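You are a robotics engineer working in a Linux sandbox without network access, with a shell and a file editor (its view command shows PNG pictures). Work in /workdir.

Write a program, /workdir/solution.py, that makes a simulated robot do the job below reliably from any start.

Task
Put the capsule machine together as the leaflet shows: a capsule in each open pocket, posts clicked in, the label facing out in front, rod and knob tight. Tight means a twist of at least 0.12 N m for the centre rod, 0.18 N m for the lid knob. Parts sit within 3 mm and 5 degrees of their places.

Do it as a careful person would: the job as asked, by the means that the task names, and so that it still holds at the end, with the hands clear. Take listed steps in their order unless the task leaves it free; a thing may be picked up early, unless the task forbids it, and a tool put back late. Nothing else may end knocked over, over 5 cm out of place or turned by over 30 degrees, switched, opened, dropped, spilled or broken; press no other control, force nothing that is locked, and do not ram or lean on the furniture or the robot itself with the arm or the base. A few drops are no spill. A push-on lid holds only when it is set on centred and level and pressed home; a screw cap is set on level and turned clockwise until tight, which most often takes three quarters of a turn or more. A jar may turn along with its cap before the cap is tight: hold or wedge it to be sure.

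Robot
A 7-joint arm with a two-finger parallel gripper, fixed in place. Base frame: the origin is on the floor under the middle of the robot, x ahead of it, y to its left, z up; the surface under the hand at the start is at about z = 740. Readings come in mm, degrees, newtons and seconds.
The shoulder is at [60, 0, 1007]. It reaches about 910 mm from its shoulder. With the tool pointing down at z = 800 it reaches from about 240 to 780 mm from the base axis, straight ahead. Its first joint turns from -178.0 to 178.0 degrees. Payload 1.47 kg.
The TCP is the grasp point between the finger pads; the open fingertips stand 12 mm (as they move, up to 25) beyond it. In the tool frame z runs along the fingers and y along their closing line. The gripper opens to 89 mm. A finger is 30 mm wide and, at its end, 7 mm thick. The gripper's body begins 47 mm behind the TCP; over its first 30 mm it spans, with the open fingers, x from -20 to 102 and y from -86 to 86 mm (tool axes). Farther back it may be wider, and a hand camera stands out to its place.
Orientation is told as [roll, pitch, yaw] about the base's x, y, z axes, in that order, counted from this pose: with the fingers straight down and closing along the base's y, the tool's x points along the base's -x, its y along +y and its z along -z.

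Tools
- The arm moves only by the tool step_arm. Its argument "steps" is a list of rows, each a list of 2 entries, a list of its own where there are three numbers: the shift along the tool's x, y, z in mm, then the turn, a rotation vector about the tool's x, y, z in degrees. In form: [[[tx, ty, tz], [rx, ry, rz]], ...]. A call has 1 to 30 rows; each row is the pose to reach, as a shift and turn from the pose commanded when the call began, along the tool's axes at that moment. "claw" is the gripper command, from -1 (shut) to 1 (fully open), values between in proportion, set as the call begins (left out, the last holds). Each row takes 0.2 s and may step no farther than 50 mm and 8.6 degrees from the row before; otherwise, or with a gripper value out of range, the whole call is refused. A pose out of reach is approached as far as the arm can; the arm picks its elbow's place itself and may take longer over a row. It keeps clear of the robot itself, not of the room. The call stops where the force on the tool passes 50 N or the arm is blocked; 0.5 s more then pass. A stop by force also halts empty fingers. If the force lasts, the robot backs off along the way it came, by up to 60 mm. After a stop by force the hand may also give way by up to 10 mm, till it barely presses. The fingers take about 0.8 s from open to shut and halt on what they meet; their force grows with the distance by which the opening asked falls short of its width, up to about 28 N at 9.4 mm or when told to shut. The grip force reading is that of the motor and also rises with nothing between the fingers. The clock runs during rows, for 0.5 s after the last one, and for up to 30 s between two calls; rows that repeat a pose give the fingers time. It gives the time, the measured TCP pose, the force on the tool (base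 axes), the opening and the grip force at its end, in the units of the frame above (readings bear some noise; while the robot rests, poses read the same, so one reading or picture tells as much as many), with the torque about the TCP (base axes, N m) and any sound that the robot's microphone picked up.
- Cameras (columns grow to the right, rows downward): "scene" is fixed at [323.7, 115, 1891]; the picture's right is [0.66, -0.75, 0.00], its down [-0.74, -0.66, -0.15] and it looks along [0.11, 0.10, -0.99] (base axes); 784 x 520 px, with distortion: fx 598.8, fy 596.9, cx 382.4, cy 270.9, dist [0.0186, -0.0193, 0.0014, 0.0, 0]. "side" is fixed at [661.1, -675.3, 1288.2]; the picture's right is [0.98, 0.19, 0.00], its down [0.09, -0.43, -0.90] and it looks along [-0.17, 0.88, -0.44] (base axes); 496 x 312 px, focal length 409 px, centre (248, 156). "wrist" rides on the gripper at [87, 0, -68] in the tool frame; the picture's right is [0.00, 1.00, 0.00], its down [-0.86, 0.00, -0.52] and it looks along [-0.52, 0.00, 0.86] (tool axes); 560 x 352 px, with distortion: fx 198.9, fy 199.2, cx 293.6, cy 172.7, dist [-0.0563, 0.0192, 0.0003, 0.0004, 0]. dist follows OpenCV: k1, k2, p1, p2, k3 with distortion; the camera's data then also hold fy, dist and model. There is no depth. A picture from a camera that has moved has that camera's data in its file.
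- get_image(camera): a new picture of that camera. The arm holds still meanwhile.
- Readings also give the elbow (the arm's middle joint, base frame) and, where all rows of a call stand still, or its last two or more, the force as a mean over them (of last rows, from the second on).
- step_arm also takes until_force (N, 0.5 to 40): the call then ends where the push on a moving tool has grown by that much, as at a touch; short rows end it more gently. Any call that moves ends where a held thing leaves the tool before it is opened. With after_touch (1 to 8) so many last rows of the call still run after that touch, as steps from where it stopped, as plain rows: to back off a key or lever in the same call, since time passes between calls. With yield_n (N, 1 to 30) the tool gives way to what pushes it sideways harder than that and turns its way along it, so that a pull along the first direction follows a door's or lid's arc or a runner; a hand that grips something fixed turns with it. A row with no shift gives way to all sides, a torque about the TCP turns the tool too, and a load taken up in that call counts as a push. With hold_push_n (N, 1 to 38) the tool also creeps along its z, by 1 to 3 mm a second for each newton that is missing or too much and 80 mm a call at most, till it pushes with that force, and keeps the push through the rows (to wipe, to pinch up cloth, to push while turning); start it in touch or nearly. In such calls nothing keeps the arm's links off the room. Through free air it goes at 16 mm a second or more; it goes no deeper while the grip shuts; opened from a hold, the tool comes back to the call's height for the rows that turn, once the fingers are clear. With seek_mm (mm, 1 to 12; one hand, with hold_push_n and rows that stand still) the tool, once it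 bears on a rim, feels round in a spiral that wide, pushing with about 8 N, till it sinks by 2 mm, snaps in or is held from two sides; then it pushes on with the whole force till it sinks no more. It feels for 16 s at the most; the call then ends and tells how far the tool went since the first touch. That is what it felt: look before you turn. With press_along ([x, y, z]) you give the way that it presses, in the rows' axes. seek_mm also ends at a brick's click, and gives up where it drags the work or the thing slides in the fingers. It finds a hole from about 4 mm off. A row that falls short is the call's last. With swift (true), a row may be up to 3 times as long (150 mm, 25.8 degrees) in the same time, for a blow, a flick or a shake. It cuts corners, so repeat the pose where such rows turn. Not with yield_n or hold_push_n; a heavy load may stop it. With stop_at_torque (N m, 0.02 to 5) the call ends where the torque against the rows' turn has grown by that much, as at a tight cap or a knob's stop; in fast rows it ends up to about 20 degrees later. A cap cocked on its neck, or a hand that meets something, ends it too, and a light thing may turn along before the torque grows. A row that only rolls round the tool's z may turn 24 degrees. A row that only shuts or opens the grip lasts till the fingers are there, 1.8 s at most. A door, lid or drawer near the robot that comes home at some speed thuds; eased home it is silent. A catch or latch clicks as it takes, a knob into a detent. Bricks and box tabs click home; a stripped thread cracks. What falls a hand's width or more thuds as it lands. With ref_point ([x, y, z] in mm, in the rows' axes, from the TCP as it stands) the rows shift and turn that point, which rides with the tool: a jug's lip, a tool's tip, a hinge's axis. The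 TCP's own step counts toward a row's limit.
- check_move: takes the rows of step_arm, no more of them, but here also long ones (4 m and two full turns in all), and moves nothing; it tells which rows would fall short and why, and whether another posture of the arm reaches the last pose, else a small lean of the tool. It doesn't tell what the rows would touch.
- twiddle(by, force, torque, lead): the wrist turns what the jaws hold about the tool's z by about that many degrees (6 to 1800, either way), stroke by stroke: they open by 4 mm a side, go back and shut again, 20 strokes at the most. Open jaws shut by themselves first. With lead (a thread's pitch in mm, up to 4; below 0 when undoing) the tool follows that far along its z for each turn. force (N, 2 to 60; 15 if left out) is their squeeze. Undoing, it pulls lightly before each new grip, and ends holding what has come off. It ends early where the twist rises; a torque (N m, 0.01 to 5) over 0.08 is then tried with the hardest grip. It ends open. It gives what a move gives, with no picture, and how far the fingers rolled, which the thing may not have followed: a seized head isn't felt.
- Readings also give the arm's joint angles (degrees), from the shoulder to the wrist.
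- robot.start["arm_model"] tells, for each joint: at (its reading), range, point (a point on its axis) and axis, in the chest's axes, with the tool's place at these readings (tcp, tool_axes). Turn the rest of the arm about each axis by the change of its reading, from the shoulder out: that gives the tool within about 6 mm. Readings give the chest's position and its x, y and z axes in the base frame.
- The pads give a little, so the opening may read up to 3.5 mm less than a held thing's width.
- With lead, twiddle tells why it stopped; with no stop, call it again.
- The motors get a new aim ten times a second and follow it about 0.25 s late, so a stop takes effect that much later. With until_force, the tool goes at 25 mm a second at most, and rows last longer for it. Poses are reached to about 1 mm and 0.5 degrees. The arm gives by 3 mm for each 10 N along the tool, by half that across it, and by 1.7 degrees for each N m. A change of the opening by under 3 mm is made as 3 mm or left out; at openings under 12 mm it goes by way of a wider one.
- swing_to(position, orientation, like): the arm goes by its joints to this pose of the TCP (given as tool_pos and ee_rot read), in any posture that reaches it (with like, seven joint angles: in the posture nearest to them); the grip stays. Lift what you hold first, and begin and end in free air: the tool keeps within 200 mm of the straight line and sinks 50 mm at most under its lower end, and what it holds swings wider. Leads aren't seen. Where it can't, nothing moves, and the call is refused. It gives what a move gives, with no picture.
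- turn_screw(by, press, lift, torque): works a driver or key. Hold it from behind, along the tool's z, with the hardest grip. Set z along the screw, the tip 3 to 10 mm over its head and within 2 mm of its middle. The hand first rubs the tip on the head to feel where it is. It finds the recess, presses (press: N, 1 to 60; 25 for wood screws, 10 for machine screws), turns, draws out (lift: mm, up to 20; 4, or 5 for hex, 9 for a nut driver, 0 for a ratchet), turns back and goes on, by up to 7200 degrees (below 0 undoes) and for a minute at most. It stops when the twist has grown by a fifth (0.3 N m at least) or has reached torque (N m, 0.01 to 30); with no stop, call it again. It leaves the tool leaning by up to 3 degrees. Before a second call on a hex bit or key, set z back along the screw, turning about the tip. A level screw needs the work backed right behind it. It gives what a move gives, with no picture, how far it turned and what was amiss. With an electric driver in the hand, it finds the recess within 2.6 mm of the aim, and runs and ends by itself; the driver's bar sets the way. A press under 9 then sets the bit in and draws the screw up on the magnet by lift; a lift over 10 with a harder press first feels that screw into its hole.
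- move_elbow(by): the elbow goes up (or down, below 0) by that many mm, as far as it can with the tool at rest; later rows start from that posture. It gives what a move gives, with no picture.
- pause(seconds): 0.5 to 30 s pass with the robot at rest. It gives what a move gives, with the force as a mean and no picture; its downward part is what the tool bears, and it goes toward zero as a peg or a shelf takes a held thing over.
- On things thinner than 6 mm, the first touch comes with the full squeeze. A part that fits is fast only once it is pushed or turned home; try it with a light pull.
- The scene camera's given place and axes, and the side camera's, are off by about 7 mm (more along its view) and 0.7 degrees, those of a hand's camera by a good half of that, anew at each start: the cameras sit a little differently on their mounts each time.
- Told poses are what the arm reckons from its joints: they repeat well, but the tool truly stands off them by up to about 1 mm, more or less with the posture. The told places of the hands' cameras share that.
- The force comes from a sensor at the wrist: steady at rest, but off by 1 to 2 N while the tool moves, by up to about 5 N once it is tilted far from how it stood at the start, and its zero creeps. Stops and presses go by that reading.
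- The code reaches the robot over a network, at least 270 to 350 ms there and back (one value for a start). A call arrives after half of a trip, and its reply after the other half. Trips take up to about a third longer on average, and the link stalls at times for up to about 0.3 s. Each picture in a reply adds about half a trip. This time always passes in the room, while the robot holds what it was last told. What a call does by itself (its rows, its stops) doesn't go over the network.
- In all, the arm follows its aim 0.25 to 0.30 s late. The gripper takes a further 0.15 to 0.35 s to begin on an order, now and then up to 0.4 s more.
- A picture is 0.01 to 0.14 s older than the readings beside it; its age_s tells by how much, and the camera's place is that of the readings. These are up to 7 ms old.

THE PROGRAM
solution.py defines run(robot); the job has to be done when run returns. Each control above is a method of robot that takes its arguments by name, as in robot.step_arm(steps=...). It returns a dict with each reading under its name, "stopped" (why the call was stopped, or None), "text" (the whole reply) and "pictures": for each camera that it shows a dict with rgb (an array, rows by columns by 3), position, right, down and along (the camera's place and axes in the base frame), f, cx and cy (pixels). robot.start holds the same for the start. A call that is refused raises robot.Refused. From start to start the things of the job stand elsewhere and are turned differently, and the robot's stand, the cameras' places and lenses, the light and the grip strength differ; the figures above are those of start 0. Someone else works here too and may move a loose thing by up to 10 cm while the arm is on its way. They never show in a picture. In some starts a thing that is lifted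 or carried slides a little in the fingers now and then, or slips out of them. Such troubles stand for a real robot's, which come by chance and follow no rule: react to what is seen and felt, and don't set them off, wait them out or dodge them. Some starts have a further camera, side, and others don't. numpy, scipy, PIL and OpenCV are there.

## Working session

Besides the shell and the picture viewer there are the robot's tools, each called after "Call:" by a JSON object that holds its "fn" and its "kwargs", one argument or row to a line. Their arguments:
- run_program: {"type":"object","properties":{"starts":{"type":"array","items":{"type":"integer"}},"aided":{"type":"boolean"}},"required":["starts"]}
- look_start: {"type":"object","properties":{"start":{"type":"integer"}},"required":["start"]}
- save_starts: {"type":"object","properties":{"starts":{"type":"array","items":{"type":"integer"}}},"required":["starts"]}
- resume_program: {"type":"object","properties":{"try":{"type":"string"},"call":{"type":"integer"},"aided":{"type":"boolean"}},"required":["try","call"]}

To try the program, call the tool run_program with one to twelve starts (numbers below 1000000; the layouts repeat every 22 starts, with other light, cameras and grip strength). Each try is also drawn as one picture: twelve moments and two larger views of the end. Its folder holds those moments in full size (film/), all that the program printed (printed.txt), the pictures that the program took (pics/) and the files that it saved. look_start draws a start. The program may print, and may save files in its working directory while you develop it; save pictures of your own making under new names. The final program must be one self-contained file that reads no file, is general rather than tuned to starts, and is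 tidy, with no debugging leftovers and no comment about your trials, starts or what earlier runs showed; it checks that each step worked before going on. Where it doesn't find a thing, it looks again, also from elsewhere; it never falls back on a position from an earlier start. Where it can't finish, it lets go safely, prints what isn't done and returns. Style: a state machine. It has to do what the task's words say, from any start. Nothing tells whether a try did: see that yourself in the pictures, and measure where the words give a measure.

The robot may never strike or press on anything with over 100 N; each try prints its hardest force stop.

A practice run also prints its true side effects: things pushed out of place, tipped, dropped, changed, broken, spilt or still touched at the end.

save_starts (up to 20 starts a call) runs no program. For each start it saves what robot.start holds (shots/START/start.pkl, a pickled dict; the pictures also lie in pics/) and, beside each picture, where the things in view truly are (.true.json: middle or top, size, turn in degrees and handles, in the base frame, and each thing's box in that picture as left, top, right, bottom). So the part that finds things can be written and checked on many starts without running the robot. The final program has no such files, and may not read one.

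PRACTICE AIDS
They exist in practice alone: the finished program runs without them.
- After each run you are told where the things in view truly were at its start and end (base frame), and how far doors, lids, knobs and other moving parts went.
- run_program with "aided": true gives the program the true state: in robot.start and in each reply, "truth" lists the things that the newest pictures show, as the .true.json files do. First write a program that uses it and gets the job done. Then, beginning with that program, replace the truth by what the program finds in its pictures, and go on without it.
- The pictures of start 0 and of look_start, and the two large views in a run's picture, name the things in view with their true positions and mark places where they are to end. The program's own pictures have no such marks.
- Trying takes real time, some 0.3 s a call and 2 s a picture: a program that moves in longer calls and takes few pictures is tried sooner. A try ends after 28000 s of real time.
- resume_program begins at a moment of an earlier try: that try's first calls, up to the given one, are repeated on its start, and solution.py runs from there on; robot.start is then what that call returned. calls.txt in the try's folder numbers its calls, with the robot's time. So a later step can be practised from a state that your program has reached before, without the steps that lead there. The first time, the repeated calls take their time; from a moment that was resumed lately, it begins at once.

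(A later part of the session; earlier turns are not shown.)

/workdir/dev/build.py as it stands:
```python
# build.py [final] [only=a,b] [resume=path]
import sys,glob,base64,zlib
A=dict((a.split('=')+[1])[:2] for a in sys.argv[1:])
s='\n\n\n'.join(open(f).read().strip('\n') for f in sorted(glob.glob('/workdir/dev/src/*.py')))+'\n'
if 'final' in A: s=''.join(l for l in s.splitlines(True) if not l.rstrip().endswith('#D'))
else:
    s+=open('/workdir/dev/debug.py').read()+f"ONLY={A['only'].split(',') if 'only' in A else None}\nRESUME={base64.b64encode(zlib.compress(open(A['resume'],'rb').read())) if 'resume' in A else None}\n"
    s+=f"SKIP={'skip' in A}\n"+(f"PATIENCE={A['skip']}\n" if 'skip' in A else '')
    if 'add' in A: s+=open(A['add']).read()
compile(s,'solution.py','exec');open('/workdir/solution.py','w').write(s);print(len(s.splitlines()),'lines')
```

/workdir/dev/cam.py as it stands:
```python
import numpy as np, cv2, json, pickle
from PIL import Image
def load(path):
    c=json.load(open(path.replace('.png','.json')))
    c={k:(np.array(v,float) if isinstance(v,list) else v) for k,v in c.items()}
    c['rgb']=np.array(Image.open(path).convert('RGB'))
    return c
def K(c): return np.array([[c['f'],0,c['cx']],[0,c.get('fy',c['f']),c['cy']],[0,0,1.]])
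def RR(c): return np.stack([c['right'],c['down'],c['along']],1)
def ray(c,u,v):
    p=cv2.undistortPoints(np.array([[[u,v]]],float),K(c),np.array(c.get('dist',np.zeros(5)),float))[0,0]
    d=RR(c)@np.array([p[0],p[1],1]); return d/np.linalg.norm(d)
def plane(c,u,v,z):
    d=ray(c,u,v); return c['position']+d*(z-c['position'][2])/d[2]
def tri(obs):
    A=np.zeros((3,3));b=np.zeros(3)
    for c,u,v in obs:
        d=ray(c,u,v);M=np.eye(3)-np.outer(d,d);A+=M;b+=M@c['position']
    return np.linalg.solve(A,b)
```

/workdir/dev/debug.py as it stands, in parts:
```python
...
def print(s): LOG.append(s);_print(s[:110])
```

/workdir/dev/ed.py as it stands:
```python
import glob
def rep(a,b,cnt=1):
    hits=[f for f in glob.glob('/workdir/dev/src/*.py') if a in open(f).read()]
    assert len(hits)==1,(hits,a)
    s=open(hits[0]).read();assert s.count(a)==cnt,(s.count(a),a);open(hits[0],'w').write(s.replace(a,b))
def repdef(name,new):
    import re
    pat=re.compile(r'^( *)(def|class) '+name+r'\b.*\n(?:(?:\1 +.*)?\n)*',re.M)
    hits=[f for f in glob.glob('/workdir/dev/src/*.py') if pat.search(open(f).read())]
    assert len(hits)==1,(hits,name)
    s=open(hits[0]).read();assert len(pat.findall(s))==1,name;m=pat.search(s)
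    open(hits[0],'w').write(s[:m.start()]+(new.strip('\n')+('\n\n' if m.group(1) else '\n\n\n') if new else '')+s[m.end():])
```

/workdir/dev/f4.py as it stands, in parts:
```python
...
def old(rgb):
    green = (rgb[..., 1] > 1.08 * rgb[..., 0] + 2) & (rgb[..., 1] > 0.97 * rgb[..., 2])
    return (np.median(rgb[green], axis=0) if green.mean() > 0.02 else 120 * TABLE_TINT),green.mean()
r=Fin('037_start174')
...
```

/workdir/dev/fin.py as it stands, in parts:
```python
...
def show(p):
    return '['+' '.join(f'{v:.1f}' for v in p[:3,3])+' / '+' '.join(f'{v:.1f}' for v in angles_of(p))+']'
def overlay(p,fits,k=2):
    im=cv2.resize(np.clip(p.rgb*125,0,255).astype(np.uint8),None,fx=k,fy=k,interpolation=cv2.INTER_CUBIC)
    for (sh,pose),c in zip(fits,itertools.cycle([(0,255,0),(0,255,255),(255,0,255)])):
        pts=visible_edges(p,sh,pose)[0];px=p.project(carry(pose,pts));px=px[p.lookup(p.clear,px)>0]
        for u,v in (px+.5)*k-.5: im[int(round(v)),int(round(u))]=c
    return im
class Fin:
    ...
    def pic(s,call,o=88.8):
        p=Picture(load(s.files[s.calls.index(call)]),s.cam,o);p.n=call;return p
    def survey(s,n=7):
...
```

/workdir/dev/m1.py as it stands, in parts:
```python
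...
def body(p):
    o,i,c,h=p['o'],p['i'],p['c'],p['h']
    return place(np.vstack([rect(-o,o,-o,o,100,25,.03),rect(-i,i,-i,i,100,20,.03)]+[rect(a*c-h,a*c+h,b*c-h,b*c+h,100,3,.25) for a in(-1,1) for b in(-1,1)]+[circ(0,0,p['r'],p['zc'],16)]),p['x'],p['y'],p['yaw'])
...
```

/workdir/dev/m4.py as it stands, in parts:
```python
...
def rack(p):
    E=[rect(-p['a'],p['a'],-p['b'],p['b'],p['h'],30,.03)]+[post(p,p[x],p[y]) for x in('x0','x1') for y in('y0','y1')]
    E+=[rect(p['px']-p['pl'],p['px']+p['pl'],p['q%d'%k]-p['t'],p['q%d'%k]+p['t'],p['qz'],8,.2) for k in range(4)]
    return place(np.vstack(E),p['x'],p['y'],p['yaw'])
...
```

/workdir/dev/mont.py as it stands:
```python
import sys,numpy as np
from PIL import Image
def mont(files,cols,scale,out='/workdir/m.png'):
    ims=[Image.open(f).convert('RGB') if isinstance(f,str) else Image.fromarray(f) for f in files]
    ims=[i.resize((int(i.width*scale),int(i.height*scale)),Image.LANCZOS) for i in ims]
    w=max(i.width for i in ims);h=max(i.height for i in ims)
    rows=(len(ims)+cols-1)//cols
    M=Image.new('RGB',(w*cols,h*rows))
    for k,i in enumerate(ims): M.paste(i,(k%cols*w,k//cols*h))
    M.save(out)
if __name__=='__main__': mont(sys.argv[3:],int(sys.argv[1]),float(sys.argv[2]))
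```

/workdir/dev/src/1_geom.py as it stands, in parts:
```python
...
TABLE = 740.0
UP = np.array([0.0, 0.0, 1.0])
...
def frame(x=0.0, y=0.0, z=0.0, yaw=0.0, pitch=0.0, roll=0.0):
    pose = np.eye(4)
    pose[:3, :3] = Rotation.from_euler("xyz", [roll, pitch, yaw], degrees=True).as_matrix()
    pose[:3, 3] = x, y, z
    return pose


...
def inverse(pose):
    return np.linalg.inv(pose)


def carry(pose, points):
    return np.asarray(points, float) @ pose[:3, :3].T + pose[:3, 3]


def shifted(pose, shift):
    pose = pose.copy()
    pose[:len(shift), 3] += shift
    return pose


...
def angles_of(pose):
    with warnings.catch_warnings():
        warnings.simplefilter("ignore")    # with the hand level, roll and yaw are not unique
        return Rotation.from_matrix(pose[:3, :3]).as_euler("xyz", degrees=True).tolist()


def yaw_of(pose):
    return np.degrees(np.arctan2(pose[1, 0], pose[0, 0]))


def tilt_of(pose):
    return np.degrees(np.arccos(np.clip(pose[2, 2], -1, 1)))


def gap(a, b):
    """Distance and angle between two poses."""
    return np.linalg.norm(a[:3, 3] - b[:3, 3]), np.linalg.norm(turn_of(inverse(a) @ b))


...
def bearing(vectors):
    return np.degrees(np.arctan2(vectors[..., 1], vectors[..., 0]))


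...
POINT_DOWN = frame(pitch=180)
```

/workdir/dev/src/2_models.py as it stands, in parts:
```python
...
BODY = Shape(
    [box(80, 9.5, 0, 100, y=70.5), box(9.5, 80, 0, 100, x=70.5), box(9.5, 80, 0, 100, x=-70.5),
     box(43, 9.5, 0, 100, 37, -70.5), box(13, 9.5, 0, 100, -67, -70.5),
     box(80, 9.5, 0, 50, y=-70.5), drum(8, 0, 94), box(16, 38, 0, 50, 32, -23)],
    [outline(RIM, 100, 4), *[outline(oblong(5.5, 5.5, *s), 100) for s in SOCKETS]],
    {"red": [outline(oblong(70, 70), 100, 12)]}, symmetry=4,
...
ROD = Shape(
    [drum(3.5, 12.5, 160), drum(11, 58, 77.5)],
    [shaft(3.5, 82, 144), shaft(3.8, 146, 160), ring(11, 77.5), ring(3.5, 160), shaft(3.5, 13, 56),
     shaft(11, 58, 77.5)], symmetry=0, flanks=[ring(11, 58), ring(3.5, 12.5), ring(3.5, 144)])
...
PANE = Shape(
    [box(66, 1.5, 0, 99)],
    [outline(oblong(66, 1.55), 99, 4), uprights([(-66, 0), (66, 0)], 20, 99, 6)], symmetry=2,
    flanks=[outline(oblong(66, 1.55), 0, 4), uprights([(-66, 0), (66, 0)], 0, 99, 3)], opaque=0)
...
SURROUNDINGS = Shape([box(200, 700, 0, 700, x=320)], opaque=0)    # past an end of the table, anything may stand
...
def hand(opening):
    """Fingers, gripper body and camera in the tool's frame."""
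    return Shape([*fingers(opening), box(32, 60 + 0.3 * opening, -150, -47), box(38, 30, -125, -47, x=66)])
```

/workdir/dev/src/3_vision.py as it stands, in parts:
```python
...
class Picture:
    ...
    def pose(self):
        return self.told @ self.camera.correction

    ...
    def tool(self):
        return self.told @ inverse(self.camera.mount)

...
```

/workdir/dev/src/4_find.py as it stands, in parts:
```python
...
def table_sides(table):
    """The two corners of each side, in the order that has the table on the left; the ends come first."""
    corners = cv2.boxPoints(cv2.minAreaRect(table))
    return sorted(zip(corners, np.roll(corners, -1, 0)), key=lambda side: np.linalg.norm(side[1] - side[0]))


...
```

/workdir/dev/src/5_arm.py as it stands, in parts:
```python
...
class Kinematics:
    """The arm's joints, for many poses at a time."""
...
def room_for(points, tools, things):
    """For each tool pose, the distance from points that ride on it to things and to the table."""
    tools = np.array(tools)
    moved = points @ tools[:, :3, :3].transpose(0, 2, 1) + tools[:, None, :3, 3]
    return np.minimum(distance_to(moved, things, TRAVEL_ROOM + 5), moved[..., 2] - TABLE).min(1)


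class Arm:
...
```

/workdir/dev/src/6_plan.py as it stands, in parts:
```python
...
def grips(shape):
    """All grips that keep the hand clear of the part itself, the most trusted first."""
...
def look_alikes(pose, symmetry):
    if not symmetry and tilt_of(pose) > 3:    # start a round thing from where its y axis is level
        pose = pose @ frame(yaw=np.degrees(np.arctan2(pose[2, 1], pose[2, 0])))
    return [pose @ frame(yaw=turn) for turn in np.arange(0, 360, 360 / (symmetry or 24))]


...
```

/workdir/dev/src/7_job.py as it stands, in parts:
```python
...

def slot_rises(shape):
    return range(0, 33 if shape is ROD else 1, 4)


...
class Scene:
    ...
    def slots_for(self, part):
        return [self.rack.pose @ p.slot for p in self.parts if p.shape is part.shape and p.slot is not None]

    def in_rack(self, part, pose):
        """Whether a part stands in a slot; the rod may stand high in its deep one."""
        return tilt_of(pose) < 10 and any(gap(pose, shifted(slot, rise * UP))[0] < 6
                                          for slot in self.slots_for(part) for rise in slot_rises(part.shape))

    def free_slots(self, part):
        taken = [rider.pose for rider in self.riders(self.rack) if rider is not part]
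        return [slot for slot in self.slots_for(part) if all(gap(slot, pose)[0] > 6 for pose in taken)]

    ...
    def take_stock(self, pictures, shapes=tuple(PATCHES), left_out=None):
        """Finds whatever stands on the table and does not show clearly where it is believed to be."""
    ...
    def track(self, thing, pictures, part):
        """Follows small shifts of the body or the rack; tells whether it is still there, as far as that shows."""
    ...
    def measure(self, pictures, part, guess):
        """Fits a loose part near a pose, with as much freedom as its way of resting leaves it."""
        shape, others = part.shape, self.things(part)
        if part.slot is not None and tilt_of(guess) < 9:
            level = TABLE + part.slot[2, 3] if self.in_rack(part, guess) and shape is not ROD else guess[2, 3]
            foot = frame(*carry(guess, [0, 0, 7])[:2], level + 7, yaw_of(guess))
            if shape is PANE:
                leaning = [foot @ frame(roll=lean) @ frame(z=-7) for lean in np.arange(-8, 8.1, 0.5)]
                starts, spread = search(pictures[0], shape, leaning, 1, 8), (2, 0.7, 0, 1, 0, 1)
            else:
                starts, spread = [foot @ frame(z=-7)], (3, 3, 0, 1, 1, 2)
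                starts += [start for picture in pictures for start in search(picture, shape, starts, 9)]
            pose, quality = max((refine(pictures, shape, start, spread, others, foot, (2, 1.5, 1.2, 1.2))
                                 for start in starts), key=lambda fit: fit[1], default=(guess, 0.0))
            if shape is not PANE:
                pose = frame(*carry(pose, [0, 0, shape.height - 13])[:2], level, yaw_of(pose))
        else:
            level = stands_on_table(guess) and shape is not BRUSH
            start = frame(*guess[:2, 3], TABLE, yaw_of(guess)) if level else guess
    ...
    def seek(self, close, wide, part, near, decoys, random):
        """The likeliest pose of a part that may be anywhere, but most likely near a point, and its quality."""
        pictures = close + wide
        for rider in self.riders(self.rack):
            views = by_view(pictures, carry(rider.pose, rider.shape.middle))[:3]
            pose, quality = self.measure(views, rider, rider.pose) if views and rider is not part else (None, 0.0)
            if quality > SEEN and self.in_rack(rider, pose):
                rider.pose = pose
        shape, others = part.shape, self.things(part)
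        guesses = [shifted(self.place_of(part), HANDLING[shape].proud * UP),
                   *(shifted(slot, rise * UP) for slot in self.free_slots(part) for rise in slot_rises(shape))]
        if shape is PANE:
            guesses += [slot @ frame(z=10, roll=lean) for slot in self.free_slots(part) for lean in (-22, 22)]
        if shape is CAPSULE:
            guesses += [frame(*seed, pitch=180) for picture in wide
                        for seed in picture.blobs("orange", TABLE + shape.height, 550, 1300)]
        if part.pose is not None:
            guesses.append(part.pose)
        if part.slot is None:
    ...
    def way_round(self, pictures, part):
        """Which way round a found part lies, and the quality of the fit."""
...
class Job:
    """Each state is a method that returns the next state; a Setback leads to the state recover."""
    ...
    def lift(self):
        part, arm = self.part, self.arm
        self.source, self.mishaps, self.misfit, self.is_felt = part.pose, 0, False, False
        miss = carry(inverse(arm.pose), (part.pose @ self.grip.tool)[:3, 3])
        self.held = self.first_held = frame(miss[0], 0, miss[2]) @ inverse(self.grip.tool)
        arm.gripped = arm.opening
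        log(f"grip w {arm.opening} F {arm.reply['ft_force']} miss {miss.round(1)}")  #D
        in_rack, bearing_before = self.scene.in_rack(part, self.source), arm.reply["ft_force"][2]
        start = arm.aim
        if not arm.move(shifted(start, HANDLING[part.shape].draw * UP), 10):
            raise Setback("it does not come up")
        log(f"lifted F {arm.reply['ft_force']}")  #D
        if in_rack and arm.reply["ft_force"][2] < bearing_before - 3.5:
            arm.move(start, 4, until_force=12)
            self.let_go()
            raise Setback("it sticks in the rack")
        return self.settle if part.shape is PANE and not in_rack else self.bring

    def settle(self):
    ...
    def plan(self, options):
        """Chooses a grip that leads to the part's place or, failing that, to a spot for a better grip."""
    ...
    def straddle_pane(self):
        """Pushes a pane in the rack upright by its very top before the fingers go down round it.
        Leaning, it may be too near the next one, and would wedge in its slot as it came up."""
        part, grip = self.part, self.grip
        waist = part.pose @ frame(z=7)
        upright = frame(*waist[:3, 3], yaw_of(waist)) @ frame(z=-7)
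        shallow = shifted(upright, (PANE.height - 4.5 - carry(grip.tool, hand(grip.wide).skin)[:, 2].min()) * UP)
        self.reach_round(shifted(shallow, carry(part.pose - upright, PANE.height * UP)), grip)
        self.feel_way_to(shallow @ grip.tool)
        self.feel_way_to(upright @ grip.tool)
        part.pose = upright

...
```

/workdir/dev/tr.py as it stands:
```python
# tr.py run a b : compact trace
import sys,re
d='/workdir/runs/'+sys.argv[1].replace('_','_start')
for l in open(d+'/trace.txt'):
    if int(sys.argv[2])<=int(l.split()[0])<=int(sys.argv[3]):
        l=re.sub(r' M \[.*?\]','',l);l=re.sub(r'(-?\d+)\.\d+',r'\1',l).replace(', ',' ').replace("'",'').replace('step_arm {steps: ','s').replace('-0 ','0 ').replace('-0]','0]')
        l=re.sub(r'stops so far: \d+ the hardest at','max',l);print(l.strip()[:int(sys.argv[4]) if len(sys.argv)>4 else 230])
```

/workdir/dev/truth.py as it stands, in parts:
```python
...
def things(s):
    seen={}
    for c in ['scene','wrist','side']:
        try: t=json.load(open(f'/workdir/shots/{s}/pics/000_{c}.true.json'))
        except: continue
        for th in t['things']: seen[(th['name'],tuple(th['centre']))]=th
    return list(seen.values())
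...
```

```bash
cd /workdir/dev && sed -n 463,524p ../runs/037_start177/calls.txt | tr '\n' ';'; grep -n "#D" src/7_job.py | cut -c1-170
```

```text
463 1093.1 s get_image;464 1095.5 s step_arm;465 1096.8 s step_arm;466 1099.5 s step_arm;467 1101.0 s step_arm;468 1102.9 s step_arm;469 1104.4 s step_arm;470 1106.7 s step_arm;471 1108.3 s step_arm;472 1110.3 s step_arm;473 1112.2 s step_arm;474 1114.3 s step_arm;475 1117.1 s swing_to;476 1117.5 s get_image;477 1120.3 s swing_to;478 1120.8 s get_image;479 1122.8 s swing_to;480 1123.2 s get_image;481 1128.0 s swing_to;482 1128.5 s get_image;483 1131.9 s swing_to;484 1132.3 s get_image;485 1135.9 s swing_to;486 1136.3 s get_image;487 1144.0 s swing_to;488 1144.3 s get_image;489 1147.2 s swing_to;490 1147.6 s get_image;491 1150.1 s step_arm;492 1151.6 s step_arm;493 1154.4 s step_arm;494 1155.8 s step_arm;495 1157.9 s step_arm;496 1159.8 s step_arm;497 1163.2 s swing_to;498 1163.5 s get_image;499 1165.5 s swing_to;500 1165.9 s get_image;501 1167.9 s swing_to;502 1168.3 s get_image;503 1172.5 s swing_to;504 1175.7 s swing_to;505 1176.0 s get_image;506 1180.1 s swing_to;507 1180.5 s get_image;508 1184.3 s swing_to;509 1184.7 s get_image;510 1192.2 s swing_to;511 1192.5 s get_image;512 1195.3 s swing_to;513 1195.7 s get_image;514 1198.3 s step_arm;515 1199.6 s step_arm;516 1202.3 s step_arm;517 1203.8 s step_arm;518 1205.8 s step_arm;519 1208.0 s step_arm;520 1210.5 s swing_to;521 1211.0 s get_image;522 1213.0 s swing_to;523 1213.4 s get_image;524 1215.4 s swing_to;108:            if found and found[0][1] > quality + 0.15: log(f"stock {thing.name} {quality:.2f} {show(found[0][0])} q {[round(q, 2) for _, q in found[:3]]}")  #D
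123:        log(f"machine q {quality:.2f} {show(inverse(before) @ pose)}")  #D
135:        log(f"label {np.argmax(shares)} {np.sort(np.round(shares, 2))[-2:]}")  #D
154:        log(f"body q {quality:.2f} {thing.name} {show(inverse(thing.pose) @ pose)}")  #D
205:        log(f"placed q {quality:.2f} {show(inverse(place) @ pose)}", pictures, [(part.shape, pose)])  #D
260:        trail = f"{quality:.2f}"  #D
266:                trail += f" {hunted[1]:.2f}"  #D
268:        log(f"search {trail} {pose is not None and show(pose)}", pictures, [(shape, pose)] * (pose is not None))  #D
288:        log(f"confirm {quality:.2f} {pose is not None and show(pose)}", pictures, [(part.shape, pose)] * (pose is not None))  #D
327:                log("SETBACK")  #D
364:        log(f"calibrated {support:.2f} {show(arm.camera.correction)} body {show(scene.body.pose)} leaflet {scene.leaflet.pose is not None}")  #D
373:        checkpoint(self)  #D
377:        log(f"=== {self.part.name}")  #D
391:        log(f"tip q {quality:.2f} {show(inverse(place) @ pose)}", pictures, [(ROD_TIP, pose)])  #D
444:        log(f"close q {quality:.2f} change {show(inverse(part.pose) @ pose)} at {show(pose)}", pictures, [(part.shape, pose)])  #D
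513:        log(f"raised play {raising.play:.0f} F {arm.reply['ft_force']}", [arm.picture()], [(PANE, part.pose)])  #D
541:        log(f"grip w {arm.opening} F {arm.reply['ft_force']} miss {miss.round(1)}")  #D
546:        log(f"lifted F {arm.reply['ft_force']}")  #D
567:        log(f"settled {(arm.pose - target)[2, 3]:.1f} fit {show(inverse(self.first_held) @ self.held)}")  #D
616:            log(f"sunk {show(inverse(goal) @ arm.pose @ self.held)} F {arm.reply['ft_force']} M {arm.reply['moment']}")  #D
662:        log(f"reads {outward:.2f} {inward:.2f}", pictures, [(PANE, pane)])  #D
676:        log(f"press F {arm.reply['ft_force']} {arm.pose[2, 3]:.1f} {arm.sounds}")  #D
696:            log(f"twiddle {arm.pose[2, 3]:.1f} {extra(arm.reply)}")  #D
729:        log(f"torques {np.round(torques, 2).tolist()} zero {zero:.2f} {arm.torque_about(axis):.2f} -> {torque:.2f}")  #D
842:            log(f"plan grip {show(self.grip.tool @ POINT_DOWN)} pinch {self.grip.pinch[[0, 2], 3].round()} {'' if self.aside is None else show(target)}")  #D
872:        log(f"slide {len(tools)} of {len(options[0])} opening {opening} to {show(tools[-1] @ inverse(tools[0]) @ part.pose)}")  #D
880:            log(f"slid {np.round(gap(arm.pose, rows[-1]), 1)} F {arm.reply['ft_force']} M {arm.reply['moment']}")  #D
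951:        log(f"top {rise:.1f} F {arm.reply['ft_force']} lean {tilt_of(arm.pose @ POINT_DOWN):.0f}")  #D
986:    return debug_run(robot)  #D
```

```bash
cd /workdir/dev && cat >> fin.py <<'E'
def mkcp(r,sc,start,n,out):
    kin=Kinematics(pickle.load(open(f'/workdir/shots/{start}/start.pkl','rb')))
    st=dict(parts=[{k:v for k,v in vars(p).items() if k not in('shape','base')} for p in sc.everything],table=sc.table,kin=vars(kin),cam=vars(r.cam),aim=np.eye(4),n=n)
    pickle.dump(st,open(out,'wb'))
def job_of(r,sc,start):
    j=Job.__new__(Job);j.scene=sc;j.arm=a=Arm.__new__(Arm);a.kinematics=Kinematics(pickle.load(open(f'/workdir/shots/{start}/start.pkl','rb')));a.camera=r.cam
    j.random=np.random.default_rng(0);j.decoys=[];j.setbacks=j.mishaps=0;j.misfit=False;j.failed_grips=[]
    sc.fixtures+=[(SURROUNDINGS,frame(*(a_+b)/2,TABLE,bearing(b-a_)-90)) for a_,b in table_sides(sc.table)[:2]]
    return j
E
cat > f7.py <<'E'
from fin import *
r=Fin('037_start177')
sc=r.survey()
P={p.name:p for p in sc.parts}
for p in sc.parts[:14]: p.seated=p.done=True
part=P['plain pane 1'];slot=part.pose.copy()
print(sc.track(sc.rack,[r.pic(463),r.pic(461)],part),show(sc.rack.pose));slot=part.pose.copy()
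part.pose=None
mkcp(r,sc,177,474,'cp177.pkl')
j=job_of(r,sc,177);j.part=part
for w,c,a in [((476,478,480),(482,484,486),(490,488)),((498,500,502),(505,507,509),(513,511))]:
    wide,close,ap=([r.pic(k) for k in g] for g in (w,c,a))
    sc.take_stock(wide,left_out=part)
    part.pose,q=sc.seek(close,wide,part,carry(slot,[0,0,70]),[],j.random);print('seek',show(inverse(slot)@part.pose),q)
    part.pose,q=sc.way_round(close,part);print('way',show(inverse(slot)@part.pose),q)
    part.pose,q=sc.measure(ap,part,part.pose);print('meas',show(inverse(slot)@part.pose),q,sc.in_rack(part,part.pose))
    print('neighbour',show(inverse(slot)@P['plain pane 2'].pose))
    print(j.plan(grips(PANE)),show(j.grip.tool@POINT_DOWN),j.grip.depth,j.grip.wide,room_for(hand(14).skin,[part.pose@j.grip.tool],sc.things(part)))
E
python3 f7.py
```

```text
body [514.1 299.9 740.0 / 0.0 0.0 -139.1] 0.8785495849716033
True [222.7 566.4 740.0 / 0.0 0.0 50.8]
seek [-4.5 4.2 7.2 / -3.9 6.4 -0.4] 0.8333333333333334
way [-11.2 4.6 8.0 / 3.7 -6.4 179.5] 0.6715235114432666
meas [-11.9 3.3 8.0 / 4.6 0.0 179.5] 0.5052083333333334 False
neighbour [0.2 36.5 0.0 / 3.0 -0.0 0.0]
True [-0.0 0.0 99.5 / 0.0 -0.0 0.0] 24.000000000000004 14 [0.62]
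seek [-3.3 3.1 7.2 / -4.6 5.9 -0.6] 0.7881944444444444
way [-3.2 3.1 7.4 / 4.6 -5.8 179.4] 0.7741379310344828
meas [-2.2 4.9 7.4 / 3.7 0.0 179.4] 0.53125 False
neighbour [0.6 34.6 0.0 / 4.2 -0.0 0.1]
True [-0.0 0.0 99.5 / 0.0 -0.0 0.0] 24.000000000000004 14 [0.03]
```

```bash
cd /workdir && python3 dev/build.py resume=dev/cp177.pkl "only=plain pane 1" skip=1
```

```text
2579 lines
```

Call:
{"fn": "resume_program", "kwargs": {
  "try": "037_start177",
  "call": 474,
  "aided": true
}}

```text
start 177: the program ran to its end; ended at 1211 s after 46 calls; force stops 0; side effects: none; picture: runs/039_start177/film.png
truly, at the start (base frame, mm): machine body middle [513.0, 302.0, 790.0], turned -139.0 degrees; coin drawer middle [407.0, 143.0, 777.0], turned -94.0 degrees; coin mechanism middle [599.0, 41.0, 769.0], turned -41.0 degrees; deck plate middle [398.0, 473.0, 754.0], turned -67.0 degrees; capsule wheel middle [303.0, 275.0, 755.0], turned -43.0 degrees; brush plate middle [666.0, 181.0, 763.0], turned -113.0 degrees; toy capsule middle [568.0, -29.0, 756.0], turned -46.0 degrees; toy capsule middle [693.0, -64.0, 756.0], turned 109.0 degrees; toy capsule middle [644.0, -22.0, 756.0], turned -75.0 degrees; plain pane middle [220.0, 649.0, 797.0], turned 51.0 degrees; plain pane middle [250.0, 625.0, 797.0], turned 51.0 degrees; plain pane middle [279.0, 601.0, 797.0], turned 51.0 degrees; front pane middle [309.0, 577.0, 797.0], turned 51.0 degrees; machine lid middle [839.0, 103.0, 753.0], turned 145.0 degrees; corner post middle [148.0, 553.0, 806.0], turned -39.0 degrees; corner post middle [190.0, 519.0, 806.0], turned -39.0 degrees
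truly, at the end (base frame, mm): machine body middle [513.0, 302.0, 790.0], turned -139.0 degrees; coin drawer middle [530.0, 329.0, 788.0], turned -139.0 degrees; coin mechanism middle [486.0, 379.0, 811.0], turned -139.0 degrees; deck plate middle [515.0, 300.0, 848.0], turned -139.0 degrees; capsule wheel middle [515.0, 300.0, 854.0], turned -49.0 degrees; brush plate middle [486.0, 275.0, 858.0], turned -139.0 degrees; toy capsule middle [542.0, 323.0, 855.0], turned -5.0 degrees; toy capsule middle [538.0, 273.0, 855.0], turned 89.0 degrees; toy capsule middle [491.0, 327.0, 855.0], turned 26.0 degrees; plain pane middle [221.0, 649.0, 797.0], turned 51.0 degrees; plain pane middle [252.0, 624.0, 797.0], turned 51.0 degrees; plain pane middle [274.0, 607.0, 804.0], turned 50.0 degrees; front pane middle [467.0, 354.0, 890.0], turned -139.0 degrees; machine lid middle [839.0, 103.0, 753.0], turned 145.0 degrees; corner post middle [507.0, 200.0, 884.0], turned -49.0 degrees; corner post middle [414.0, 307.0, 884.0], turned -49.0 degrees
plain pane 1: the fingers ran into something
plain pane 1: the fingers ran into something
END calls 520 clock 1210 cpu 14
```

```bash
cd /workdir && cp dev/final_v9.py solution.py; cut -c1-200 runs/039_start177/log.txt; python3 dev/tr.py 039_177 492 498 260;  python3 dev/tr.py 039_177 515 520 260
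```

```text
476@1116 === plain pane 1
482@1125 machine q 0.60 [-0.3 0.3 0.0 / 0.0 0.0 -0.1]
482@1125 search 0.71 0.56 [275.1 600.7 755.4 / -6.7 5.5 49.4]
488@1144 confirm 0.85 [277.3 597.4 756.0 / 8.5 -6.3 -129.7]
488@1144 plan grip [0.0 -0.0 99.5 / 0.0 -0.0 180.0] pinch [ 0. 13.] 
492@1154 close q 0.78 change [1.8 4.9 0.4 / 2.7 -0.4 -0.1] at [274.7 601.9 755.5 / -5.8 5.8 50.3]
492@1154 plan grip [-0.0 0.0 99.5 / 0.0 -0.0 0.0] pinch [ 0. 13.] 
495@1161 SETBACK
plain pane 1: the fingers ran into something
504@1174 machine q 0.57 [-0.3 0.1 0.0 / 0.0 0.0 -0.1]
510@1186 search 0.85 [278.0 597.8 756.3 / -8.7 5.9 50.2]
510@1186 confirm 0.83 [278.2 597.4 756.3 / -8.9 6.1 50.2]
510@1186 plan grip [-0.0 0.0 99.5 / 0.0 -0.0 0.0] pinch [ 0. 13.] 
514@1198 close q 0.77 change [-1.0 -6.0 -0.3 / -3.4 0.3 0.1] at [274.2 601.8 754.9 / 5.5 -5.8 -129.7]
514@1198 plan grip [-0.0 0.0 99.5 / 0.0 -0.0 0.0] pinch [ 0. 13.] 
517@1205 SETBACK
plain pane 1: the fingers ran into something
520@1210 SKIPPED plain pane 1
END calls 520 clock 1210 cpu 14
493 s(1 [[0 0 0] [0 0 0]]) claw: -0} -> t 1156 [265 602 928] [0 0 -128] F [0 0 0] w 14 q [72 35 -1 74 0 70 19] mean force: [0 0 0]
494 s(2 [[19 -5 38] [-5 -5 0]])} -> t 1158 [273 621 889] [5 -5 -129] F [0 0 0] w 14 q [73 51 -2 51 -1 84 21]
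495 s(9 [[0 0 36] [0 0 0]]) until_force: 6} -> t 1160 [273 618 866] [5 -5 -129] F [0 0 1] w 14 q [73 51 -1 56 -1 79 21] stopped in row 9: TOUCH
496 s(1 [[0 0 0] [0 0 0]]) claw: -0} -> t 1162 [273 618 866] [5 -5 -129] F [0 0 1] w 21 q [73 51 -1 56 -1 79 21] mean force: [0 0 1]
497 s(4 [[-2 1 -64] [0 0 0]])} -> t 1164 [272 624 930] [5 -5 -129] F [0 0 0] w 21 q [73 54 -1 40 -1 92 21]
498 s(1 [[0 0 0] [0 0 0]]) claw: 1} -> t 1166 [272 624 930] [5 -5 -129] F [0 0 0] w 88 q [73 54 -1 40 -1 92 21] mean force: [0 0 0]
515 s(1 [[0 0 0] [0 0 0]]) claw: -0} -> t 1200 [264 602 928] [0 0 -128] F [0 0 0] w 13 q [71 35 0 74 0 70 19] mean force: [0 0 0]
516 s(2 [[19 -5 39] [-5 -5 0]])} -> t 1202 [273 621 890] [5 -5 -129] F [0 0 0] w 13 q [73 51 -1 51 -1 84 21]
517 s(10 [[0 0 36] [0 0 0]]) until_force: 6} -> t 1205 [272 618 865] [5 -5 -129] F [0 0 0] w 13 q [72 50 -1 57 -1 79 21] stopped in row 10: TOUCH
518 s(1 [[0 0 0] [0 0 0]]) claw: -0} -> t 1206 [272 618 865] [5 -5 -129] F [0 0 1] w 20 q [72 50 -1 57 -1 79 21] mean force: [0 0 0]
519 s(4 [[-1 1 -64] [0 0 0]])} -> t 1208 [272 623 929] [5 -5 -129] F [0 0 0] w 20 q [72 53 -1 42 -2 91 21]
520 s(1 [[0 0 0] [0 0 0]]) claw: 1} -> t 1210 [272 623 929] [5 -5 -129] F [0 0 0] w 88 q [72 53 -1 42 -2 91 21] mean force: [0 0 0]
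```

```bash
cd /workdir/dev && cat > e1.py <<'E'
from ed import *
rep('''        green = (rgb[..., 1] > 1.08 * rgb[..., 0] + 2) & (rgb[..., 1] > 0.97 * rgb[..., 2])
''','''        greenness = rgb[..., 1] / np.maximum(rgb[..., 0] + 2, 0.9 * rgb[..., 2])
        green = greenness > np.clip(np.percentile(greenness, 97) - 0.07, 1.0, 1.1)
''')
repdef('slot_rises','''
def stances(shape):
    """How a part may stand in a slot: the rod also high up, a pane also with one corner on the rim."""
    if shape is PANE:
        return [frame(-4 * side, 0, 7 * abs(side), pitch=6 * side) for side in (0, 1, -1)]
    return [frame(z=rise) for rise in range(0, 33 if shape is ROD else 1, 4)]
''')
repdef('in_rack','''
    def stance(self, part, pose):
        """The way to stand in the rack that is nearest to a pose, if any is near."""
        options = [slot @ stance for slot in self.slots_for(part) for stance in stances(part.shape)]
        near = [alike for option in options if gap(option, pose)[0] < (9 if part.shape is PANE else 6)
                for alike in look_alikes(option, 2)]
        return min(near, key=lambda alike: sum(gap(alike, pose))) if near and tilt_of(pose) < 13 else None

    def in_rack(self, part, pose):
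        return self.stance(part, pose) is not None
''')
rep('''        shape, others = part.shape, self.things(part)
        if part.slot is not None and tilt_of(guess) < 9:
            level = TABLE + part.slot[2, 3] if self.in_rack(part, guess) and shape is not ROD else guess[2, 3]
            foot = frame(*carry(guess, [0, 0, 7])[:2], level + 7, yaw_of(guess))
            if shape is PANE:
                leaning = [foot @ frame(roll=lean) @ frame(z=-7) for lean in np.arange(-8, 8.1, 0.5)]
''','''        shape, others, stance = part.shape, self.things(part), self.stance(part, guess)
        if stance is not None or (part.slot is not None and tilt_of(guess) < 9):
            level = (guess if stance is None or shape is ROD else stance)[2, 3]
            upright = frame(*carry(guess, [0, 0, 7])[:2], level, yaw_of(guess))
            if shape is PANE and stance is not None:
                upright = stance @ frame(x=(inverse(stance) @ guess)[0, 3])
            foot = frame(*carry(upright, [0, 0, 7]), yaw_of(upright))
            if shape is PANE:
                leans = np.linspace(-1, 1, 33) * (8 + tilt_of(upright) / 2)
                leaning = [foot @ frame(roll=lean) @ inverse(foot) @ upright for lean in leans]
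''')
rep("starts, spread = [foot @ frame(z=-7)], (3, 3, 0, 1, 1, 2)","starts, spread = [upright], (3, 3, 0, 1, 1, 2)")
rep("*(shifted(slot, rise * UP) for slot in self.free_slots(part) for rise in slot_rises(shape))]","*(slot @ stance for slot in self.free_slots(part) for stance in stances(shape))]")
rep('''        upright = frame(*waist[:3, 3], yaw_of(waist)) @ frame(z=-7)
        shallow = shifted(upright, (PANE.height - 4.5 - carry(grip.tool, hand(grip.wide).skin)[:, 2].min()) * UP)
''','''        upright = frame(*waist[:3, 3], yaw_of(waist), angles_of(waist)[1]) @ frame(z=-7)
        shallow = upright @ frame(z=PANE.height - 4.5 - carry(grip.tool, hand(grip.wide).skin)[:, 2].min())
''')
rep('''        return self.settle if part.shape is PANE and not in_rack else self.bring
''','''        stood_square = in_rack and abs(angles_of(self.source)[1]) < 2
        return self.settle if part.shape is PANE and not stood_square else self.bring
''')
E
python3 e1.py && grep -n slot_rises src/*.py; python3 f7.py
cat > f8.py <<'E'
from fin import *
D=[]
for s in range(174,186):
    r=Fin(f'037_start{s}')
    n=7
    sc=r.survey(n);b0=sc.body.pose.copy();order=[]
    for c,f in zip(r.calls,r.files):
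        js=json.load(open(f[:-3]+'json'));told=np.eye(4);told[:3]=np.c_[js['right'],js['down'],js['along'],js['position']]
        t=inverse(b0)@told@inverse(r.cam.mount);pt=carry(t,[0,0,13])
        prev=[l.split()[-1] for l in open(r.d+'/calls.txt')][c-2]
        if prev=='step_arm' and np.hypot(*pt[:2])<140: order.append((c,pt.round()))
    D.append((s,r,sc,order));print(s,[(c,*p.astype(int).tolist()) for c,p in order][-12:])
    del r.ps
pickle.dump([(s,r.cam.correction,sc.body.pose,order) for s,r,sc,order in D],open('trk.pkl','wb'))
E
python3 f8.py
```

```text
body [514.1 299.9 740.0 / 0.0 0.0 -139.1] 0.8759283529925732
True [222.7 566.3 740.0 / 0.0 0.0 50.8]
seek [-4.4 3.9 7.3 / -4.1 6.4 -0.5] 0.8298611111111112
way [-4.0 1.5 7.1 / 5.5 -6.0 179.5] 0.8194444444444444
meas [-2.8 1.1 7.0 / 5.8 -6.0 179.6] 0.765625 True
neighbour [0.2 36.0 0.0 / 2.7 -0.0 0.1]
True [0.0 -0.0 99.5 / 0.0 -0.0 180.0] 24.000000000000004 14 [1.09]
seek [-3.2 3.1 7.3 / -4.6 5.8 -0.6] 0.7951388888888888
way [-3.2 1.7 6.9 / -5.4 6.0 -0.5] 0.7673611111111112
meas [-2.8 -2.5 6.9 / -7.9 5.9 -0.5] 0.7708333333333334 True
neighbour [2.8 39.1 0.1 / 6.7 -0.0 0.1]
True [-0.0 0.0 99.5 / 0.0 -0.0 0.0] 24.000000000000004 14 [-1.4]
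body [552.0 -193.5 740.0 / 0.0 0.0 -93.6] 0.8821138211382114
174 [(706, 0, -72, 303), (713, 0, -71, 251), (739, 71, 1, 303), (746, 72, 1, 250), (768, 1, 71, 303), (775, 0, 69, 250), (797, -71, 0, 303), (804, -70, 0, 251), (831, 4, 3, 279), (858, -20, 1, 278), (876, 0, 0, 263), (884, 0, 0, 294)]
body [545.8 -177.6 740.0 / 0.0 0.0 -76.9] 0.8474088291746641
175 [(361, 0, -70, 303), (368, 1, -70, 251), (395, 71, 0, 303), (402, 71, 1, 251), (424, -1, 72, 303), (431, 0, 71, 250), (453, -70, 0, 303), (461, -70, -1, 279), (479, 3, 6, 278), (487, -5, -13, 280), (505, 0, 1, 263), (513, -1, 1, 293)]
body [490.1 267.0 740.0 / 0.0 0.0 -46.3] 0.9005655042412818
176 [(364, 0, -72, 302), (371, 0, -72, 253), (397, 71, -1, 303), (404, 70, 0, 251), (426, -1, 71, 303), (432, 0, 69, 304), (454, -71, -2, 302), (461, -72, -1, 251), (479, 5, 0, 278), (485, -15, 0, 278), (503, 0, -1, 263), (513, 0, -1, 294)]
body [514.1 299.9 740.0 / 0.0 0.0 -139.1] 0.8759283529925732
177 [(223, 0, 0, 281), (267, -71, -70, 214), (301, -71, -77, 220), (307, -72, -111, 213), (344, 72, -70, 215), (350, 71, -71, 254), (376, 70, 71, 214), (382, 70, 70, 253), (408, -71, 71, 215), (414, -71, 71, 254), (442, 0, -71, 304), (449, 0, -71, 251)]
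body [576.8 210.2 740.0 / 0.0 0.0 20.4] 0.9117241379310345
178 [(430, 1, -70, 302), (441, 0, -71, 255), (467, 71, 0, 302), (474, 71, 0, 250), (496, 0, 71, 303), (505, -1, 71, 251), (527, -70, 0, 302), (534, -70, -1, 251), (561, 5, 3, 276), (567, -6, -5, 276), (585, -1, 0, 263), (593, 0, 0, 295)]
body [494.6 282.2 740.0 / 0.0 0.0 -45.0] 0.8802970729576234
179 [(347, 0, -71, 303), (354, 0, -71, 250), (542, 71, 0, 303), (555, 70, -3, 251), (577, -1, 71, 303), (584, 0, 71, 251), (606, -71, 0, 303), (615, -71, 0, 250), (633, -4, 6, 277), (651, 9, -5, 278), (669, 0, 0, 263), (679, 0, 0, 293)]
body [396.6 -100.8 740.0 / 0.0 0.0 -172.3] 0.8830442081701175
180 [(371, 1, -71, 303), (378, -1, -72, 250), (404, 70, -2, 306), (411, 71, 6, 254), (433, -1, 70, 302), (440, 0, 71, 251), (462, -71, -1, 302), (475, -71, 3, 250), (504, 4, 3, 278), (510, -11, -9, 279), (528, -1, 0, 263), (538, 0, 0, 294)]
body [491.0 -179.8 740.0 / 0.0 0.0 -4.9] 0.9849699398797596
181 [(495, -1, -70, 303), (502, 0, -71, 251), (529, 71, -1, 303), (536, 71, -2, 252), (558, 1, 70, 303), (565, 1, 71, 252), (587, -69, 1, 303), (594, -70, -1, 251), (621, 1, 0, 272), (628, 1, -2, 271), (646, 0, 0, 263), (654, 1, 0, 295)]
body [457.9 -259.1 740.0 / 0.0 0.0 -79.2] 0.44464831804281346
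182 [(369, 4, -67, 251), (511, 75, 3, 303), (524, 77, 7, 251), (547, 5, 75, 303), (554, 5, 75, 250), (576, -66, 5, 303), (585, -66, 4, 251), (612, 8, 7, 279), (618, -23, 6, 276), (622, 37, -7, 289), (638, 5, 5, 263), (648, 5, 4, 294)]
body [515.6 -267.1 740.0 / 0.0 0.0 -91.4] 0.914396887159533
183 [(362, -1, -72, 302), (372, 1, -72, 306), (399, 71, 0, 304), (408, 71, -1, 251), (430, -1, 72, 304), (437, 1, 70, 252), (459, -69, 0, 303), (466, -71, 1, 252), (484, -1, 5, 276), (490, 4, -13, 277), (508, 0, 1, 263), (516, -3, 1, 294)]
body [553.7 285.0 740.0 / 0.0 0.0 -132.2] 0.8522276135862373
184 [(425, -70, 71, 214), (431, -71, 72, 253), (460, 0, -70, 303), (467, 0, -71, 251), (492, 71, -1, 303), (499, 71, -1, 251), (521, 0, 71, 304), (528, -1, 71, 251), (550, -71, 0, 303), (557, -70, 2, 251), (584, -1, 8, 277), (608, 4, -13, 279)]
body [532.1 -111.3 740.0 / 0.0 0.0 -85.2] 0.9068441064638784
185 [(352, 0, -70, 302), (359, 0, -71, 251), (385, 70, 0, 304), (392, 71, 1, 252), (414, -1, 72, 303), (421, 0, 71, 251), (443, -71, 0, 304), (456, -71, -1, 251), (474, 1, 8, 277), (484, -4, -6, 278), (502, 0, 1, 262), (512, 0, 1, 294)]
```

```bash
cd /workdir/dev && head -24 ../runs/037_start182/calls.txt | tr '\n' ';'; cat > f9.py <<'E'
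from fin import *
for n in (3,5,7,9):
    r=Fin('037_start182');sc=r.survey(n);print(n,show(r.cam.correction))
mont([overlay(p,[(BODY,sc.body.pose)],1) for p in r.ps],3,0.8)
E
python3 f9.py
```

```text
1 1.4 s step_arm;2 3.2 s swing_to;3 7.6 s swing_to;4 8.0 s get_image;5 9.9 s swing_to;6 10.2 s get_image;7 12.4 s swing_to;8 12.7 s get_image;9 17.0 s swing_to;10 17.3 s get_image;11 21.1 s swing_to;12 21.4 s get_image;13 23.7 s swing_to;14 26.5 s swing_to;15 26.9 s get_image;16 30.1 s swing_to;17 30.5 s get_image;18 34.6 s swing_to;19 34.9 s get_image;20 37.7 s swing_to;21 38.1 s get_image;22 48.6 s swing_to;23 49.0 s get_image;24 51.4 s step_arm;body [456.3 -256.6 740.0 / 0.0 0.0 -79.2] 0.6888260254596889
3 [13.7 2.7 -3.7 / 0.3 -2.6 -0.8]
body [456.2 -270.1 740.0 / 0.0 0.0 -80.5] 0.5419415645617343
5 [24.3 2.3 -9.6 / 1.3 -2.2 0.6]
body [457.9 -259.1 740.0 / 0.0 0.0 -79.2] 0.44464831804281346
7 [8.0 13.3 -2.0 / 2.5 -1.3 -0.7]
body [463.2 -263.3 740.0 / 0.0 0.0 -79.6] 0.859641638225256
9 [1.6 -6.2 6.2 / 0.3 0.3 -0.5]
```

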